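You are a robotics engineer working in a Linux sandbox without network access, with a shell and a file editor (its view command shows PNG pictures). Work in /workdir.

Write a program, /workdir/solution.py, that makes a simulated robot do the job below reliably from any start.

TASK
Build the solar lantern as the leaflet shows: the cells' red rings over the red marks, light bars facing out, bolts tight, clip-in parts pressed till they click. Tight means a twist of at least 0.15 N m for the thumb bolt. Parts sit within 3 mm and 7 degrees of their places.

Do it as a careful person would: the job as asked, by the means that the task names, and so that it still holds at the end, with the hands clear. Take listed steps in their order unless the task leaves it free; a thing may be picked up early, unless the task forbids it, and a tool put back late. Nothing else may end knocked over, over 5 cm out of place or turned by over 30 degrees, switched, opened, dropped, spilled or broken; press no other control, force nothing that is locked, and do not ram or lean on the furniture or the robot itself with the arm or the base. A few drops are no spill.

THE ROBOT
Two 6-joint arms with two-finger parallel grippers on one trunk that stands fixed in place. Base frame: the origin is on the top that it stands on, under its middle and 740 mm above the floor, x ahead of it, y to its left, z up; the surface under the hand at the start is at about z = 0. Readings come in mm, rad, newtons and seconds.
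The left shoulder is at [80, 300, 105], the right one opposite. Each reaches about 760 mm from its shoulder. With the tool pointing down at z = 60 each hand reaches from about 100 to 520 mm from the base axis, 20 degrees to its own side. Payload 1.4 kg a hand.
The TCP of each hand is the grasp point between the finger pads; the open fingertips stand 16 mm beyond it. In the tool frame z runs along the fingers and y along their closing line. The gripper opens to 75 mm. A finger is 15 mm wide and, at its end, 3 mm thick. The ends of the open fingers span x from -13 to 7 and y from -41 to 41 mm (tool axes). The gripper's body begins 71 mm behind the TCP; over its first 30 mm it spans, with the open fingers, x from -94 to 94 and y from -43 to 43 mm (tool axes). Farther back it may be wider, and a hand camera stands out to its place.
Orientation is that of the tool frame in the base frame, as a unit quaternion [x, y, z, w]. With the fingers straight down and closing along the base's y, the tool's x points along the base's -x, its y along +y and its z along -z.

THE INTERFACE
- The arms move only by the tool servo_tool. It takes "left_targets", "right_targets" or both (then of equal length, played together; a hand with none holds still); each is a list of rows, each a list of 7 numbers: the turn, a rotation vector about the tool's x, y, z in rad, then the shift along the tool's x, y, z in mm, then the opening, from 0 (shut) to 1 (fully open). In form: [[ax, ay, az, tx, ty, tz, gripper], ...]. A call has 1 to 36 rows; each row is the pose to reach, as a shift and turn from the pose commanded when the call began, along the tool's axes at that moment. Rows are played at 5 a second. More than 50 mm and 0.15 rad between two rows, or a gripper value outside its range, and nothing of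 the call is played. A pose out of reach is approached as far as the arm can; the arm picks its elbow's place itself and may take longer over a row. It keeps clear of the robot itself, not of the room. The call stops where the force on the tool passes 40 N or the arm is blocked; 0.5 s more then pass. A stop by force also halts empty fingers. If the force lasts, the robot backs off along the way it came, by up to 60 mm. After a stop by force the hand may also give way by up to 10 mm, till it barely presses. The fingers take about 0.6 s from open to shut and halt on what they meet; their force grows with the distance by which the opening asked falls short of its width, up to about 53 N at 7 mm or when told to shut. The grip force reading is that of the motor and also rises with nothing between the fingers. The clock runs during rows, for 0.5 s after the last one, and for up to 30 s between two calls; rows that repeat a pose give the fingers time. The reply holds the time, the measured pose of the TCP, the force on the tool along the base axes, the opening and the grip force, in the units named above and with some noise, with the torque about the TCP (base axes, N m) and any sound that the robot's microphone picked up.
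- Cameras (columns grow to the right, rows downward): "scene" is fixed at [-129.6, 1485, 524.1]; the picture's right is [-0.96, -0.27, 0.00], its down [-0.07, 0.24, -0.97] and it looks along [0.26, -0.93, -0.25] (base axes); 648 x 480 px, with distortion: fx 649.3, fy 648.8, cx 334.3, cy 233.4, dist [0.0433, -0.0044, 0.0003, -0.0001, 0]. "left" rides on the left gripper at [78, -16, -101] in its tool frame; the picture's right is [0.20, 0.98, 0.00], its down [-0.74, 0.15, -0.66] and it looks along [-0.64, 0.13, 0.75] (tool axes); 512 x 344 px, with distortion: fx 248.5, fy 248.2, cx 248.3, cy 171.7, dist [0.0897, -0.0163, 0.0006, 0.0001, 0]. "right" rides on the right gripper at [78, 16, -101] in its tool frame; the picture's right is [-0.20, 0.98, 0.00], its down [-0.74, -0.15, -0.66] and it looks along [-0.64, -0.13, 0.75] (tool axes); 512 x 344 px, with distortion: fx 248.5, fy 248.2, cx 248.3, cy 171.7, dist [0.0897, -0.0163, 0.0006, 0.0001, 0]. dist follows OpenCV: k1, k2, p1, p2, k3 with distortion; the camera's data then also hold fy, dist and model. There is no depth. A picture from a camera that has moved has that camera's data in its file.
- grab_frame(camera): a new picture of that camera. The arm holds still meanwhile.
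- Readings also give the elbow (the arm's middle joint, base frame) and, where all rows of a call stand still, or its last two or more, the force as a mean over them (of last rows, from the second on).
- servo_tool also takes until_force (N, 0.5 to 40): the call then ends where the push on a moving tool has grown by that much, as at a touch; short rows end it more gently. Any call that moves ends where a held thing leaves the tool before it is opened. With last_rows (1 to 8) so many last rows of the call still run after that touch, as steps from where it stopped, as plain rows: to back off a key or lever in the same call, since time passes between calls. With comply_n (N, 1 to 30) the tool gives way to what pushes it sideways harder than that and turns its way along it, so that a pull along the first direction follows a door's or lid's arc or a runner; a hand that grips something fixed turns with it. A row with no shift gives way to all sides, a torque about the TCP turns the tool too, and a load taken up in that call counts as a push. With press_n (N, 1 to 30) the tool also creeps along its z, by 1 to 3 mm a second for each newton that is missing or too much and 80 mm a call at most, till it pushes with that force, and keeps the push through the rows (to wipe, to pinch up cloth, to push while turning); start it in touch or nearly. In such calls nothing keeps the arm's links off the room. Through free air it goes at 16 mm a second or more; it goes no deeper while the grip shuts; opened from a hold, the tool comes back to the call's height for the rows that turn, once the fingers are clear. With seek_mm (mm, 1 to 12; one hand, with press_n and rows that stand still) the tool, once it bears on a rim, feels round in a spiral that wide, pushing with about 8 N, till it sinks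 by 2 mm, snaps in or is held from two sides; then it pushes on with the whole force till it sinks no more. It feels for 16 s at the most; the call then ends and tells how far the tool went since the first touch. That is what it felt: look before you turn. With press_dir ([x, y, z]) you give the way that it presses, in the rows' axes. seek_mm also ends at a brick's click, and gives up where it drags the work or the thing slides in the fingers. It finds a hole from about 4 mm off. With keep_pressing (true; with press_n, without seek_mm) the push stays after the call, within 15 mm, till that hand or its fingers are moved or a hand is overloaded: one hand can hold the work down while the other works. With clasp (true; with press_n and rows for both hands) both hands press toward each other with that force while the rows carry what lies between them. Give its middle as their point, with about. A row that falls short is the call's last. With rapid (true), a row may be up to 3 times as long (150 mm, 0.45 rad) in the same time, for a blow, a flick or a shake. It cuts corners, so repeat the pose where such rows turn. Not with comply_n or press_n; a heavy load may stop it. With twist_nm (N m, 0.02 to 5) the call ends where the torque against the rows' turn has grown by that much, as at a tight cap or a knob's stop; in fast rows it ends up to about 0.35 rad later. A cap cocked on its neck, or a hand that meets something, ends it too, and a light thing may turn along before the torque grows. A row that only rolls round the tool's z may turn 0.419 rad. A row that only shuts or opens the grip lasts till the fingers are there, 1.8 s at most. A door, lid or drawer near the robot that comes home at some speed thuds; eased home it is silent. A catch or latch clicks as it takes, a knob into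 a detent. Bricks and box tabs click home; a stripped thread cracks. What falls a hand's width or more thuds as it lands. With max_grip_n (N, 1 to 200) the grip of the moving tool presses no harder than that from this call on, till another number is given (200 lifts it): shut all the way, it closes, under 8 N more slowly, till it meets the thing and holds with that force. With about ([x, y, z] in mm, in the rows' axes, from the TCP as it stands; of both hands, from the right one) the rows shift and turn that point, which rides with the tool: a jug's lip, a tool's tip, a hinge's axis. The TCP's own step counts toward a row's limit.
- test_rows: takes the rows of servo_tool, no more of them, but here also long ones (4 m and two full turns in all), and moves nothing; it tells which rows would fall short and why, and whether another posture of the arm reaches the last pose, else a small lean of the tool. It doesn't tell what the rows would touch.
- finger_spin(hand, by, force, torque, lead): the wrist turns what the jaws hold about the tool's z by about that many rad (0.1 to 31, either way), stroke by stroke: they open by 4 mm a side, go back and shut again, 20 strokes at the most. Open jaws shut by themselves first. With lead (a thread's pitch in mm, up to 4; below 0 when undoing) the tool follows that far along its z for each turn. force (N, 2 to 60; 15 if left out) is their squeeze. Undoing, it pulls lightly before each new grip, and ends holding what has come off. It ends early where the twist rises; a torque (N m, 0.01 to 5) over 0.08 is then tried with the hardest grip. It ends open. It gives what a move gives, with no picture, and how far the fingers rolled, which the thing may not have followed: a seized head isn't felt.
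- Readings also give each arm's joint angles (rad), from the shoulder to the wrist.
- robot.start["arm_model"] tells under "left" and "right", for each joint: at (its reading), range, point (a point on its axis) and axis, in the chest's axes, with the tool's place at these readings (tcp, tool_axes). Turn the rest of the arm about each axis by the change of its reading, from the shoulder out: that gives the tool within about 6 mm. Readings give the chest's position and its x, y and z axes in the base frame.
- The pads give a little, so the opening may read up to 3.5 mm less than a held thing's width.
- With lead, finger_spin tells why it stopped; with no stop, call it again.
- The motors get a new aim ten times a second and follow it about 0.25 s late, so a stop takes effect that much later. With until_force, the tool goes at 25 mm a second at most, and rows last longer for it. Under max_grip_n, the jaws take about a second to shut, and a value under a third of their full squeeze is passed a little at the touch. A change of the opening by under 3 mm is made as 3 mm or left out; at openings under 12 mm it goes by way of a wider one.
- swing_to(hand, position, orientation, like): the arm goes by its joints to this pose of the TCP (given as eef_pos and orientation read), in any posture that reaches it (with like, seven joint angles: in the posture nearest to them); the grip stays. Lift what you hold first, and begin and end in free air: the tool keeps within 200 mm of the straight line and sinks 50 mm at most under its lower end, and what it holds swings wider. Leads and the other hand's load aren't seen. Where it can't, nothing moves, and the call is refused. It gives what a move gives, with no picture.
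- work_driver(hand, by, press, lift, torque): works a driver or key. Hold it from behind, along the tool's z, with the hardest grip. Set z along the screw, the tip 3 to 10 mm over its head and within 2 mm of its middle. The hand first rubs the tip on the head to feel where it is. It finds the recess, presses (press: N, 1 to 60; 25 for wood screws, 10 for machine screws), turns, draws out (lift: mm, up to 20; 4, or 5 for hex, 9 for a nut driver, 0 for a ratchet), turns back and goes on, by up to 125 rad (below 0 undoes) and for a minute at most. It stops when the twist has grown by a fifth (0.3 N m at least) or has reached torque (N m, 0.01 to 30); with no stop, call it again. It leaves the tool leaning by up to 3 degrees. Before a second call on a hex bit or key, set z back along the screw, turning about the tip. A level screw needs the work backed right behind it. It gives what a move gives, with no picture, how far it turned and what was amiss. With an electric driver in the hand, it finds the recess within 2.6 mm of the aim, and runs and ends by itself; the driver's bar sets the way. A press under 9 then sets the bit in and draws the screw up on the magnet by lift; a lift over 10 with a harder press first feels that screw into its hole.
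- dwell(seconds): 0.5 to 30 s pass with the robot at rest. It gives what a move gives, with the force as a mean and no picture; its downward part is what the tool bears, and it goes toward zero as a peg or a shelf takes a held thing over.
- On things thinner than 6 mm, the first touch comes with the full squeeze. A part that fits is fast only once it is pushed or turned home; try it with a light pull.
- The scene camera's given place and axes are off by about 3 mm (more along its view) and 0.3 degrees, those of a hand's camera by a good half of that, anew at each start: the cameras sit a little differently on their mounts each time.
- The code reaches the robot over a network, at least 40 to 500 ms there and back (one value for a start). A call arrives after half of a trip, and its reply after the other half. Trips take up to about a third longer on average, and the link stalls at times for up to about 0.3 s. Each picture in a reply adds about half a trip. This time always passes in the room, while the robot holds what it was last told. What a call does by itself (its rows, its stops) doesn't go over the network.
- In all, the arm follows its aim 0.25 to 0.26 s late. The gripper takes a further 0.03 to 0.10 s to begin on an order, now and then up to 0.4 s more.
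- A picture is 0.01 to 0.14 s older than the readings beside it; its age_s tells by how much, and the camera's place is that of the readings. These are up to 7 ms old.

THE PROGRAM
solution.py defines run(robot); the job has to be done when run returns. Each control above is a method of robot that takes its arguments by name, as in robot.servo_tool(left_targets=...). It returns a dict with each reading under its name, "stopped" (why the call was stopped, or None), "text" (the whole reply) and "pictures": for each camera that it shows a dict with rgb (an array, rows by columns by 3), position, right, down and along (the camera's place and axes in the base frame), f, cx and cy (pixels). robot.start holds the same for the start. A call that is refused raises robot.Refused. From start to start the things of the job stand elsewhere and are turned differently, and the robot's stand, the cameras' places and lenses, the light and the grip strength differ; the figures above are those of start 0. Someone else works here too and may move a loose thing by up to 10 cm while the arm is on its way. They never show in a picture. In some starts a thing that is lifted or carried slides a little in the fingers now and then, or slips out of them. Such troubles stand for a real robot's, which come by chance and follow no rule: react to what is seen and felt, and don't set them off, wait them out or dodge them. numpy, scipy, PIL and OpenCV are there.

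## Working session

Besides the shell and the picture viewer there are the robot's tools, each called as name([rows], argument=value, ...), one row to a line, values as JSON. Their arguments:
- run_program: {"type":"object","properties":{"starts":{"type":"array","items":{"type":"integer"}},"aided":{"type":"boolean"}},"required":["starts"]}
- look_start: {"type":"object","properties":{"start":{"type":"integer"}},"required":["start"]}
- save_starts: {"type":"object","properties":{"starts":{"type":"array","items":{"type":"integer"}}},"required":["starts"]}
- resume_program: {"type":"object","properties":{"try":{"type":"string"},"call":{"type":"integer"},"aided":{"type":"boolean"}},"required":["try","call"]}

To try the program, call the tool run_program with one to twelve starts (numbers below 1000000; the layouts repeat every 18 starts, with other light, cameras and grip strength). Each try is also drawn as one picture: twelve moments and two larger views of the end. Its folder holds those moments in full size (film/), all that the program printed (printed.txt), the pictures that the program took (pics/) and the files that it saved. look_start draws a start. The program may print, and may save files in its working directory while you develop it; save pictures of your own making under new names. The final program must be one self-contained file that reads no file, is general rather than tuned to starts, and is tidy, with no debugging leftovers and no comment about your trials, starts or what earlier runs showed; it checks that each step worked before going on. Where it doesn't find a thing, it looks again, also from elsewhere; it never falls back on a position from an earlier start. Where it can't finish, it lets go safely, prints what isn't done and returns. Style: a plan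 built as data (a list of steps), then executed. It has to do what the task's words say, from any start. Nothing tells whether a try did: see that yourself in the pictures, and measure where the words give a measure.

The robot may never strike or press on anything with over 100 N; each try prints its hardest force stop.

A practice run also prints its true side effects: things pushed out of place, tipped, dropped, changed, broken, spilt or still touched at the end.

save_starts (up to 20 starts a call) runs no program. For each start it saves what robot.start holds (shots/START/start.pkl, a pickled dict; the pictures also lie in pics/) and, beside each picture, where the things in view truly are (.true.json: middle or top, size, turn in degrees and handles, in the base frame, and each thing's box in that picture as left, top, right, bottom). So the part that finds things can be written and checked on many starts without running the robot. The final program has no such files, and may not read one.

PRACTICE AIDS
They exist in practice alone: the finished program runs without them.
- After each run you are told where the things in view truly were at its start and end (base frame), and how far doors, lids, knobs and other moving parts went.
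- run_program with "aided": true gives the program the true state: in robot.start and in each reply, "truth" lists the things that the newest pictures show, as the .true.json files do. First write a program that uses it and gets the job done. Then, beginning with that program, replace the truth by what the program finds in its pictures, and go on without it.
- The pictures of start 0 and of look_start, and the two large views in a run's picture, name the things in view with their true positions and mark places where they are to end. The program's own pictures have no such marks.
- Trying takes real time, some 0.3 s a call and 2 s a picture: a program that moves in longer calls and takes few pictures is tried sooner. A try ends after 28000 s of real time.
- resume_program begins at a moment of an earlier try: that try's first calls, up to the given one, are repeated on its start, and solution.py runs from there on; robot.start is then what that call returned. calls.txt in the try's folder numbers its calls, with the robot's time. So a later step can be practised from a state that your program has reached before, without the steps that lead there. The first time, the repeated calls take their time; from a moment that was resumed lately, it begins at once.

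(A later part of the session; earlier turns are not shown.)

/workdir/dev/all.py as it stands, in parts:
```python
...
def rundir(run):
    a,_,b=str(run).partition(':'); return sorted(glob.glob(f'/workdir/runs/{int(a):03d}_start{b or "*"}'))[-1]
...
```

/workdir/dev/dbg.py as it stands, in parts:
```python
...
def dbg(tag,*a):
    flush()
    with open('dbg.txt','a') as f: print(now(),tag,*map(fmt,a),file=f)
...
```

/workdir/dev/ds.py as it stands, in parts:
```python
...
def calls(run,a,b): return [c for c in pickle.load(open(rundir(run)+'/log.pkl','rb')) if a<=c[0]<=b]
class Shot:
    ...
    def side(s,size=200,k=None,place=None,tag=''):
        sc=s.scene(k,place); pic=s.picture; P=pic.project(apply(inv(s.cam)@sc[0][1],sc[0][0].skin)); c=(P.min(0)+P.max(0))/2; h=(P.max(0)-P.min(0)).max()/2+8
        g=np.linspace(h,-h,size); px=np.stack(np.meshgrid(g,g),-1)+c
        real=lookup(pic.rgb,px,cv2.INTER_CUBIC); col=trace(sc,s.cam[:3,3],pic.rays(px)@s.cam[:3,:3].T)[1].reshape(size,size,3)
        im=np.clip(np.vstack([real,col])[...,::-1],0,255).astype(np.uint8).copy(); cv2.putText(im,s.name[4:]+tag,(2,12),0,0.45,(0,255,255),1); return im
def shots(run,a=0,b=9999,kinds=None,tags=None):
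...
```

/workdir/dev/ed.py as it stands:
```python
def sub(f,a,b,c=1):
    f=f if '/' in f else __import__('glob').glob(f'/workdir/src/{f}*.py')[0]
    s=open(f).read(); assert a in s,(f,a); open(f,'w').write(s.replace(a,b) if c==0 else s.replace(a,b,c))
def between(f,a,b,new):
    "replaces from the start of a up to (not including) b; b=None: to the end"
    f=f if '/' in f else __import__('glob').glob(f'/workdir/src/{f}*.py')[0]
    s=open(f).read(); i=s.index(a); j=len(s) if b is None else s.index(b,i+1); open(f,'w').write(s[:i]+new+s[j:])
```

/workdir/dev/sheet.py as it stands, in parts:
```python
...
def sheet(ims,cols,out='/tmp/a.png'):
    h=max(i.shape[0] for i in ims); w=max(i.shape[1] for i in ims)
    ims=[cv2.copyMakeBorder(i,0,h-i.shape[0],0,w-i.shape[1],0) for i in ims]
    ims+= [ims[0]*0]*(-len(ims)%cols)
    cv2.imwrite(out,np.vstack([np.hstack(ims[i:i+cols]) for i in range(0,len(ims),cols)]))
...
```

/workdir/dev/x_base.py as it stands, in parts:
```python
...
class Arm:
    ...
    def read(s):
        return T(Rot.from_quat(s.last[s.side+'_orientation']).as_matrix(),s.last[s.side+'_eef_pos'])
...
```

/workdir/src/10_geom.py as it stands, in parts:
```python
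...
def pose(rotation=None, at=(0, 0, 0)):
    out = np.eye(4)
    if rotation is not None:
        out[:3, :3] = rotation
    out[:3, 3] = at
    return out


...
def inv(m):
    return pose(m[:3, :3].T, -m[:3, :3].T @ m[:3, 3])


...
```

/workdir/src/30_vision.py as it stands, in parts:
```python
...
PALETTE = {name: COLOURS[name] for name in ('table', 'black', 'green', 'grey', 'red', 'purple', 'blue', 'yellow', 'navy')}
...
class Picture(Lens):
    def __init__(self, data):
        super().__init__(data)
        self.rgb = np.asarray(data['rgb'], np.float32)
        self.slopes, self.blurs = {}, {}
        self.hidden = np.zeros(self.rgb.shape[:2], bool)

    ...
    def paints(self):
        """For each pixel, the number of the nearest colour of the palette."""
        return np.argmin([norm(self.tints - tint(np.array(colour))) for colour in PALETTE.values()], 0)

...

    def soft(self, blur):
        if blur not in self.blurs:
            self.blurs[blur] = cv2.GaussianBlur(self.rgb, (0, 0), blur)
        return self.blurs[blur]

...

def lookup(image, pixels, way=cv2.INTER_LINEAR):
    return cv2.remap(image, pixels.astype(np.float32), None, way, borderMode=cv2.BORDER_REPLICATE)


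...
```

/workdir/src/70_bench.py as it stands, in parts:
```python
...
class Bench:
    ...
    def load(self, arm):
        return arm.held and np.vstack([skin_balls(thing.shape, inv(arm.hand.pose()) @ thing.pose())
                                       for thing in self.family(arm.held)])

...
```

```bash
cd /workdir; python3 - <<'P'
exec(open('dev/ed.py').read())
sub('30_',"        self.slopes, self.blurs = {}, {}\n","")
between('30_',"    def soft(self, blur):","def lookup",'''    @functools.lru_cache(9)
    def soft(self, blur):
        return cv2.GaussianBlur(self.rgb, (0, 0), blur)

    @functools.lru_cache(9)
    def slope(self, blur):
        """Colour gradients along x and y, scaled so that any clear edge has a length near 1."""
        soft = self.soft(blur)
        both = np.dstack([cv2.Sobel(soft, -1, 1, 0, scale=1 / 8), cv2.Sobel(soft, -1, 0, 1, scale=1 / 8)])
        power = (both ** 2).sum(2)
        level = np.sqrt(cv2.GaussianBlur(power, (0, 0), 1.5 * blur) + power)
        return both * (~self.hidden / (0.7 * level + 6.0 / blur))[..., None]


''')
sub('30_',"for colour in PALETTE.values()], 0)","for colour in PALETTE.values()], 0).astype(np.uint8)")
P
python3 - <<'P'
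import pickle
L=pickle.load(open('/workdir/runs/028_start18/log.pkl','rb'))
for n,name,kw,r in L:
    for a,b,s in ((199,207,'left'),(234,242,'right'),(268,276,'right'),(303,311,'right')):
        if a<=n<=b and name!='grab_frame': print(n,r.get(s+'_eef_pos'),r.get('left_gripper_width'),r.get('right_gripper_width'),r.get(s+'_contact_force'))
P
python3 - <<'P'
exec(open('/workdir/dev/ds.py').read())
S=[s for a,b in ((192,198),(227,233),(260,267),(295,302)) for s in shots('28:18',a,b,['stopper'])]
sheet([s.side(200) for s in S],8)
P
```

```text
199 [280.3, -37.4, 215.0] 30.1 18.9 [-2.0, 2.1, -1.1]
200 [288.2, -42.3, 215.3] 30.1 18.9 [-2.2, 2.2, -0.9]
201 [289.6, -42.9, 215.3] 30.1 18.9 [-2.1, 2.6, -2.2]
202 [291.2, -43.1, 215.4] 30.1 18.9 [-2.4, -0.5, 2.0]
203 [291.5, -43.5, 215.1] 30.1 18.9 [-2.1, 1.9, -0.1]
204 [294.9, -45.2, 214.0] 29.8 18.9 [-2.9, 3.6, -0.2]
205 [296.5, -45.9, 213.8] 0.0 18.9 [-2.0, 3.3, -0.1]
206 [297.7, -40.0, 209.0] 29.8 18.9 [-3.1, 5.2, -0.5]
207 [277.0, -36.6, 220.4] 30.1 18.9 [1.4, -1.4, 1.2]
234 [435.3, -9.7, 111.1] 18.9 30.1 [-2.8, -1.3, -0.8]
235 [442.1, -3.3, 109.3] 18.9 30.1 [-4.3, -2.8, 0.7]
236 [443.3, -4.0, 109.6] 18.9 30.1 [-3.6, -1.6, -0.2]
237 [444.2, -4.1, 109.3] 18.9 30.1 [-3.6, -1.5, 0.5]
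238 [446.7, -2.2, 108.6] 18.9 30.1 [-5.3, -2.2, 0.3]
239 [448.0, -1.3, 108.5] 18.9 30.1 [-2.5, -0.9, 1.3]
240 [449.1, 0.1, 110.3] 18.9 0.0 [-4.7, -1.9, 0.5]
241 [452.6, -5.7, 108.9] 18.9 30.1 [-2.5, -1.3, 1.4]
242 [432.4, -10.1, 116.6] 18.9 30.1 [2.7, 2.0, -1.2]
268 [344.3, 150.9, 99.1] 18.9 30.1 [-1.6, -1.2, 1.6]
269 [352.6, 154.4, 98.3] 18.9 30.1 [-1.7, -4.3, 0.2]
270 [355.0, 155.0, 98.4] 18.9 29.8 [-2.7, -5.6, 0.6]
271 [355.4, 155.0, 98.9] 18.9 29.8 [-2.3, -2.6, -0.5]
272 [358.9, 157.0, 97.8] 18.9 30.1 [-2.8, -3.9, 0.7]
273 [359.4, 156.9, 98.0] 18.9 29.8 [-2.9, -4.5, 0.6]
274 [359.9, 157.4, 99.1] 18.9 0.0 [-2.1, -2.8, 0.7]
275 [360.2, 157.5, 99.2] 18.9 30.1 [-1.6, -2.8, 1.6]
276 [342.2, 145.8, 98.1] 18.9 30.1 [0.9, 2.1, -1.7]
303 [445.6, -23.0, 110.5] 18.9 30.1 [-1.7, -1.2, 0.3]
304 [450.7, -14.9, 111.3] 18.9 30.1 [-2.0, -1.1, 0.1]
305 [450.8, -13.7, 107.3] 18.9 30.1 [0.2, -0.4, 2.0]
306 [449.2, -15.7, 104.6] 18.9 30.1 [2.9, 1.3, -1.5]
307 [452.8, -10.9, 106.9] 18.6 30.1 [-1.7, -1.0, 0.9]
308 [452.5, -9.8, 108.2] 18.9 30.1 [0.4, -0.6, -2.4]
309 [452.4, -9.6, 108.4] 18.9 11.5 [-0.9, -0.1, 0.8]
310 [452.5, -9.7, 108.3] 18.9 11.2 [-1.0, -0.5, -0.4]
311 [452.7, -9.7, 108.4] 27.8 10.9 [-0.6, -1.1, 0.5]
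```

View /tmp/a.png

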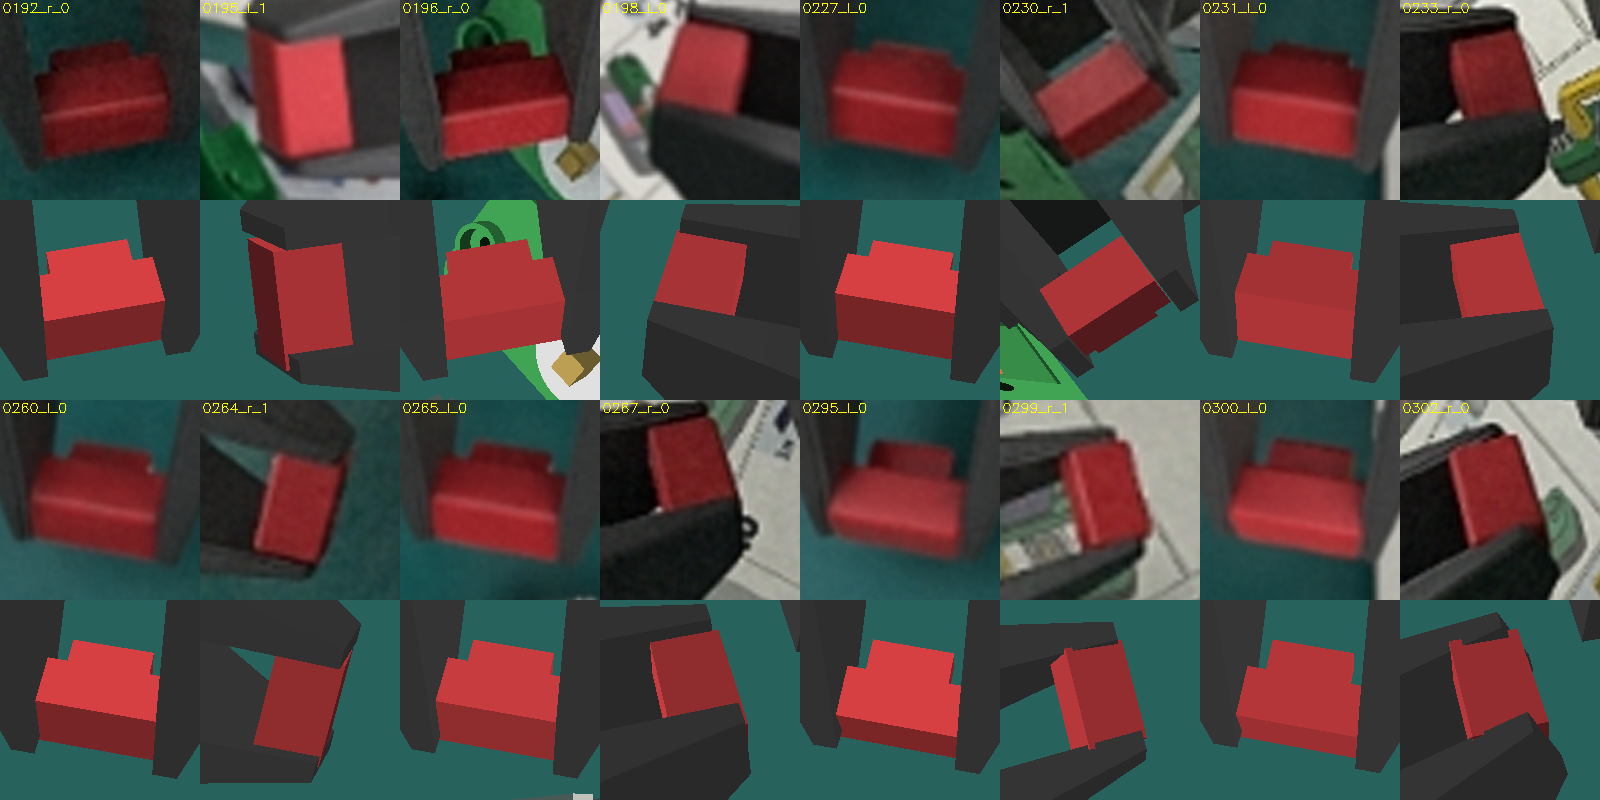

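```bash
cd /workdir; cat > /tmp/m6.py <<'P'
exec(open('/workdir/dev/ds.py').read())
import re
for run in sys.argv[1:]:
    d=rundir(run); lines=open(d+'/dbg.txt').read().split('\n')
    if not os.path.exists(d+'/log.pkl'): continue
    L={c[0]:c for c in calls(run,0,9999)}
    for i,l in enumerate(lines):
        if ' take ' in l and any('hand over' in x for x in lines[i-4:i]) and 'NO HAND' not in lines[i-1]:
            n=int(l.split()[0]); taker=l.split()[3]; giver='left' if taker=='right' else 'right'
            end=next(x for x in lines[i:] if ' held ' in x or 'SETBACK' in x)
            k=next(k for k in range(n+1,n+20) if L[k][1]=='grab_frame'); P=lambda c,s:pose(Rotation.from_quat(L[c][3][s+'_orientation']).as_matrix(),L[c][3][s+'_eef_pos'])
            z=next((c for c in range(k+1,k+16) if L[c][2].get('max_grip_n')),k+1)
            print(run,' '.join(l.split()[:11]),'OK' if 'held' in end else 'FAIL','giver moved',(inv(P(k-1,giver))@P(z-1,giver))[:3,3],'calls',z-k,'rel z',(inv(P(z-1,giver))@P(z-1,taker))[:3,2],'y',(inv(P(z-1,giver))@P(z-1,taker))[:3,1])
P
python3 /tmp/m6.py 28:18 28:19 28:25 28:31 27:21 27:22 27:23 27:24 27:26 27:27 27:29 27:32 27:35
```

```text
28:18 196 take stopper left c10.1 w12 | lean 70 x0 o30 FAIL giver moved [-5.27  2.87 -1.18] calls 7 rel z [-0.98  0.2   0.02] y [ 0.01 -0.04  1.  ]
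28:18 231 take stopper right c10.5 w12 | lean 65 x0 o30 FAIL giver moved [-9.01 -3.68 -2.12] calls 7 rel z [-0.95 -0.29  0.07] y [-0.07 -0.01 -1.  ]
28:18 265 take stopper right c10.2 w12 | lean 82 x0 o30 FAIL giver moved [-7.5  -4.46 -0.15] calls 7 rel z [-0.96 -0.27 -0.09] y [ 0.1  0.  -1. ]
28:18 300 take stopper right c9.8 w12 | lean 82 x0 o30 OK giver moved [ 0.23 -0.11  0.19] calls 7 rel z [-0.87 -0.27 -0.42] y [ 0.42  0.06 -0.91]
28:19 235 take stopper right c9.9 w12 | lean 65 x0 o30 OK giver moved [-0.36  0.13  0.26] calls 7 rel z [-0.97 -0.2  -0.12] y [ 0.13 -0.01 -0.99]
28:25 217 take stopper right c8.8 w12 | lean 82 x0 o30 OK giver moved [0.08 0.44 0.21] calls 6 rel z [-0.8   0.03 -0.59] y [ 0.59 -0.01 -0.8 ]
27:21 179 take stopper right c10.4 w12 | lean 87 x0 o30 OK giver moved [0.21 0.39 0.25] calls 7 rel z [-0.98 -0.17  0.  ] y [ 0. -0. -1.]
27:22 191 take stopper right c9.6 w12 | lean 59 x0 o30 OK giver moved [ 0.58 -0.13  0.15] calls 7 rel z [-0.99  0.04 -0.15] y [ 0.15  0.   -0.99]Traceback (most recent call last):
  File "/tmp/m6.py", line 13, in <module>
    print(run,' '.join(l.split()[:11]),'OK' if 'held' in end else 'FAIL','giver moved',(inv(P(k-1,giver))@P(z-1,giver))[:3,3],'calls',z-k,'rel z',(inv(P(z-1,giver))@P(z-1,taker))[:3,2],'y',(inv(P(z-1,giver))@P(z-1,taker))[:3,1])
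                                                                                                          ~^^^^^^^^^^^
  File "/tmp/m6.py", line 11, in <lambda>
    k=next(k for k in range(n+1,n+20) if L[k][1]=='grab_frame'); P=lambda c,s:pose(Rotation.from_quat(L[c][3][s+'_orientation']).as_matrix(),L[c][3][s+'_eef_pos'])
                                                                                                      ~~~~~~~^^^^^^^^^^^^^^^^^^
KeyError: 'left_orientation'
```

```bash
cd /workdir && ls src dev bak && wc -l src/* && cat dev/x_run.py && cat dev/mk.sh && free -m
```

```text
bak:
src_022b
src_023
src_024
src_026
src_026b
src_027
src_027b
src_028
src_ctx6a

dev:
all.py
b5.pkl
base0.py
cl.py
dbg.py
dry.py
ds.py
ed.py
lg.sh
m1.py
mk.sh
ov.py
pecks.py
raw.py
rec.py
sheet.py
t_find.py
t_plan.py
t_site.py
tools.py
x_base.py
x_bolt.py
x_ho.py
x_land.py
x_run.py
x_survey.py

src:
10_geom.py
20_solids.py
30_vision.py
35_parts.py
40_kinematics.py
45_belief.py
50_arm.py
55_eyes.py
57_clutter.py
60_room.py
65_grasps.py
67_meetings.py
70_bench.py
75_hands.py
78_sites.py
80_plan.py
83_fitting.py
84_screwing.py
85_build.py
90_run.py
   107 src/10_geom.py
   235 src/20_solids.py
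   283 src/30_vision.py
   110 src/35_parts.py
   111 src/40_kinematics.py
   132 src/45_belief.py
   207 src/50_arm.py
   309 src/55_eyes.py
    77 src/57_clutter.py
   234 src/60_room.py
   283 src/65_grasps.py
    56 src/67_meetings.py
   219 src/70_bench.py
   201 src/75_hands.py
    55 src/78_sites.py
    25 src/80_plan.py
   210 src/83_fitting.py
   110 src/84_screwing.py
   302 src/85_build.py
     9 src/90_run.py
  3275 total
RESUME=None
plain_run,plain_init=run,Builder.__init__
QUICK=True
def quick():
    sweep=Screwing.sweep
    def few(s): s.n=getattr(s,'n',0)+1; return sweep(s) and s.n<2
    Screwing.sweep=few; Screwing.tighten=lambda s:True
def run(robot):
    if QUICK: quick()
    R=Rec(robot); patch()
    wrap_(Builder,'__init__',None,lambda c,r,s,robot:DBG.update(b=s))
    try:
        if RESUME:
            b=load_state(RESUME)
            while steps:=b.undone(PLAN): b.attempt(steps[0].name,b.do,steps[0])
            b.stand_back()
        else: plain_run(R)
    except Exception: dbg('CRASH',traceback.format_exc()); print(traceback.format_exc()[-600:])
    finally:
        R.save()
        if DBG['b']: keep_state(DBG['b'],'end')
#!/bin/bash
# builds solution.py from src and the given dev files
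cd /workdir; python3 - "$@" <<'P'
import glob,sys
open('solution.py','w').write('\n\n'.join(open(f).read() for f in sorted(glob.glob('src/*.py'))+['dev/'+a+'.py' for a in sys.argv[1:]]))
P
python3 -m py_compile solution.py
               total        used        free      shared  buff/cache   available
Mem:            3984         367        3396          13         463        3617
Swap:              0           0           0
```

```bash
cd /workdir && cat src/75_hands.py
```

```text
# ---------------------------------------------------------------- taking and placing

SQUEEZE = {'globe': 20}
CREEP, SLIDE = spread_of(0.2, 0.05, 0.2, 0.1, 0.3, 0.1), spread_of(4, 0.2, 4, 0.5, 8, 0.5)
IN_GRIP = np.diag(1 / np.array([np.inf, 0.3, np.inf, 1 * DEG, np.inf, 1 * DEG]) ** 2)


class Hands(Bench):
    def root_of(self, thing):
        return self.root_of(thing.parent) if isinstance(thing.parent, Thing) else thing

    def lift_of(self, part):
        """How far a part has to rise to be well clear of what it sits in."""
        own = self.family(part)
        around = Room(None, [(each.shape, each.pose()) for each in self.family(self.root_of(part)) if each not in own])
        heights = np.arange(0, 150, 3.0)
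        gaps = around.gaps(carried(raised(part.pose(), heights), skin_balls(part.shape, UPRIGHT)))
        return 22 + heights[gaps < 2].max(initial=0)

    def pick_of(self, part):
        return Pick(self.room(*self.family(part)), part.kind, part.pose(), self.lift_of(part), part.tried)

    def check_on(self, view, part):
        """Makes sure by a picture that a loose part is where it was, unless a search has just found it at its old place."""
        root = self.root_of(part)
        root.loosen(level_doubt(root.pose(), 0.5, 0.05, 0.05, 0.5))
        below = own = self.see_lying(view, root) or 0
        if root is not part:
            own = self.eyes.observe(view, part, 0.4, 4 * IN_SEAT)
            own = (0.35 if own is None else own) + 0.12 * (below > 0.5)
        missing = root if 0 < below < 0.35 else part
        if own < 0.42 and (missing.last_seen is None or norm(missing.last_seen - missing.middle()) > 4):
            self.lose(missing)
            raise Setback(f'the {part.kind} is not where it was')
        if part.kind != 'foot' and self.read_details([view], part):
            raise Setback(f'the {part.kind} lies the other way round')

    def take(self, part, move):
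        """Grips a part, then lifts it or has the other hand let go of it."""
        arm, pick = move.arm, move.pick
        giver = arm.other if arm.other.held is part else None
        grasp = inv(part.pose()) @ pick.tool
        part.tried.append(move)
        if not self.travel(arm, arm.joints_for(backed(pick.tool, move.back)), pick.opening):
            raise Setback(f'no way to the {part.kind}')
        if giver:
            self.eyes.observe(self.snap(arm), part, 0.38)
        else:
            self.check_on(self.snap(arm), part)
        tool, lift = part.pose() @ grasp, self.lift_of(part)
        if not (self.reach_in(part, move, tool) and self.close_on(part, move)):
            arm.slide_to(backed(tool, move.back), 10)
            if not giver and len(part.tried) % 2:
                part.loosen(4 * IN_SEAT)
                self.check_on(self.snap(arm), part)
            elif not giver:
                self.lose(part)
            raise Setback(f'the fingers did not get hold of the {part.kind}')
        holder, seat = part.parent, part.local
        part.hang_on(arm.hand)
        part.last_seen = None
        self.align(part, arm, move.hold, grasp)
        arm.held, arm.held_width, arm.move, arm.hold, arm.chances = part, arm.width, move, inv(part.local), 2
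        if giver:
            self.let_go(giver, giver.move.width + 8, giver.move.back)
            self.park(giver)
        else:
            arm.slide_to(raised(arm.hand.pose(), lift), 10)
        view = self.snap(arm)
        self.see_held(view, part)
        if isinstance(holder, Thing) and holder.kind in SEATS and self.came_along(view, holder, part.pose() @ inv(seat)):
            arm.slide_to(raised(arm.hand.pose(), -lift), 3, free=False)
            part.put(holder, seat, IN_SEAT)
            holder.loosen(level_doubt(holder.pose(), 3, 0.05, 0.05, 3))
            self.let_go(arm, pick.opening, move.back)
            raise Setback(f'the {holder.kind} came up with the {part.kind}')

    def came_along(self, view, holder, place):
        """Whether a picture shows a holder at some place in the air rather than on the bench."""
        stays, old = self.eyes.fit(view, holder)[1], holder.local
        if stays is None or stays > 0.68:
            return False
        holder.local = place
        hangs = self.eyes.fit(view, holder, spread_of(3, 3, 6, 4, 4, 3))[1] or 0
        holder.local = old
        return hangs > max(stays + 0.1, 0.45)

    def reach_in(self, part, move, tool):
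        """Takes the open fingers to a pose, and onto what a flat part lies on. Tells whether nothing was in their way."""
        arm = move.arm
        arm.slide_to(backed(tool, move.back - 6))
        arm.slide_to(backed(tool, 5), 10)
        for most in (9, 5.5):
            miss = apply(inv(backed(tool, 5)), arm.hand.pose()[:3, 3])
            if norm(np.minimum(miss, (np.inf, np.inf, 0))) > most:
                return False
            arm.home_on(backed(tool, 5), 1.0, 1)
        beneath = self.room(part) if part.kind in FACES else Room(None, [])
        if beneath.gaps(carried(tool[None], [(0, side * move.width / 2, TIP, 2.5) for side in (-1, 1)]))[0] < 0:
            tool = raised(tool, -2)
        arm.slide_to(tool, 3, free=False)
        arm.home_on(tool, 1.4, 1)
        return True

    @staticmethod
    def close_on(part, move):
        """Shuts the fingers, and opens them again unless they halt at the part's width."""
        arm = move.arm
        arm.settle()
        arm.grip(0, SQUEEZE.get(part.kind, 200))
        if -min(4.5, 0.7 * move.width) < arm.width - move.width < 2:
            return True
        arm.grip(move.pick.opening)
        return False

    def align(self, part, arm, hold, grasp):
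        """The fingers centre a part and turn its faces their way."""
        wanted = inv(hold) @ nearest_twin(part.kind, inv(hold), inv(grasp))
        to_part = adjoint(inv(part.local))
        part.loosen(to_part @ spread_of(0.8, 4, 0.8, 8, 1.5, 5) @ to_part.T)
        to_tool = adjoint(wanted)
        self.belief.learn(part, arm.hand, wanted, to_tool.T @ IN_GRIP @ to_tool)

    @staticmethod
    def grip_of(arm):
        """A hand's grasp as it is now."""
        arm.hold = inv(arm.held.local)
        return Grasps(*[np.array([value]) for value in (arm.hold, EZ, arm.move.width, arm.move.back, 0.0)])

    def plan_held(self, arm, place):
        return plan_move([arm], self.grip_of(arm), None, place)

    def hand_over(self, giver, takes, place=None):
        """Has the other hand take a held part by one of some grasps. Gives that hand's move, or None."""
        part, taker = giver.held, giver.other
        for _, joints in meetings(self.room(part), giver, part.kind, self.grip_of(giver), takes)[:4]:
            self.park(taker)
            if not self.travel(giver, joints):
                continue
            points = apply(part.pose(), spread_over(part.shape.skin, 30))
            second = self.view_of(taker, points, pitch=20, unlike=[giver.camera.pose()[:3, 3]], facing=part.facing())
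            self.see_held(self.snap(giver), part, second)
            room, balls = self.room(part), giver.balls(giver.joints, giver.move.width + 8)
            balls[:, 3] += np.where(np.arange(len(balls)) < len(LINK_BALLS), LINKS_APART + 20, 1.5)
            room.scene.append((Balls(balls), UPRIGHT))
            pick = Pick(room, part.kind, part.pose(), 0, part.tried)
            pick.extras = pick.extras[:1]
            move = plan_move([taker], grasps_of(part.kind) if place else takes, pick, place)
            if move:
                self.take(part, move)
                return move
        return None

    def see_held(self, view, part, second=None):
        """Follows a held part, which may have slid between the fingers; the other hand may give a second view."""
        to_part = adjoint(inv(part.local))
        part.loosen(to_part @ CREEP @ to_part.T)
        slide = to_part @ SLIDE @ to_part.T
        if (self.eyes.observe(view, part, 0.39, slide) or 0) > 0.45:
            turns = np.diag((1, 1, 1, 2, 2, 2))
            unseen = turns @ self.eyes.slack(part, view.camera(), 3, 2) @ turns
            slide = 2 * slide @ np.linalg.solve(unseen + slide, unseen)
        if second:
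            self.eyes.observe(second, part, 0.38, 0.5 * slide)

    def see_lying(self, view, thing):
        """Follows a thing on the bench, which may have been nudged."""
        return self.eyes.observe(view, thing, 0.42, level_doubt(thing.pose(), 5, 0.05, 0.05, 4))

    @staticmethod
    def push(arm, force, point, rows=6):
        """Winds the arm up to press down with a force at a point in the tool's frame, then lets off."""
        start, wound = arm.aim, arm.give(arm.joints, -force * EZ, point)
        arm.play([start + wound * share for share in (*np.linspace(0, 1, rows + 1)[1:], 1, 1)])
        arm.play([arm.aim + (arm.joints - arm.aim) * share for share in (0.4, 0.7, 0.85)])

    @staticmethod
    def let_go(arm, opening, back):
        arm.held = None
        arm.play([arm.aim + (arm.joints - arm.aim) * 0.7])
        arm.grip(opening)
        if arm.width < opening - 2.5:  # the fingers press on something beside them
            arm.grip(max(arm.width - 1.5, arm.held_width + 2))
        arm.slide_to(backed(arm.hand.pose(), back), 10)

    def plan_touch(self, point):
        return min((plan_poke(self.room(), arm, point) for arm in self.arms), key=lambda plan: plan[0])

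    def poke(self, point, force):
        """Presses down on a point with the shut fingers' ends."""
        cost, arm, tool, tip = self.plan_touch(point)
        if cost == np.inf or not self.travel(arm, arm.joints_for(raised(tool, 14)), 0):
            return
        arm.slide_to(raised(tool, 4), 4)
        arm.home_on(raised(tool, 4), 0.7)
        arm.slide_to(raised(tool, -6), 2, free=False)
        self.push(arm, force, tip)
        arm.slide_to(raised(arm.hand.pose(), 16), 8)

    def clicks(self):
        return sum(arm.clicks for arm in self.arms)
```

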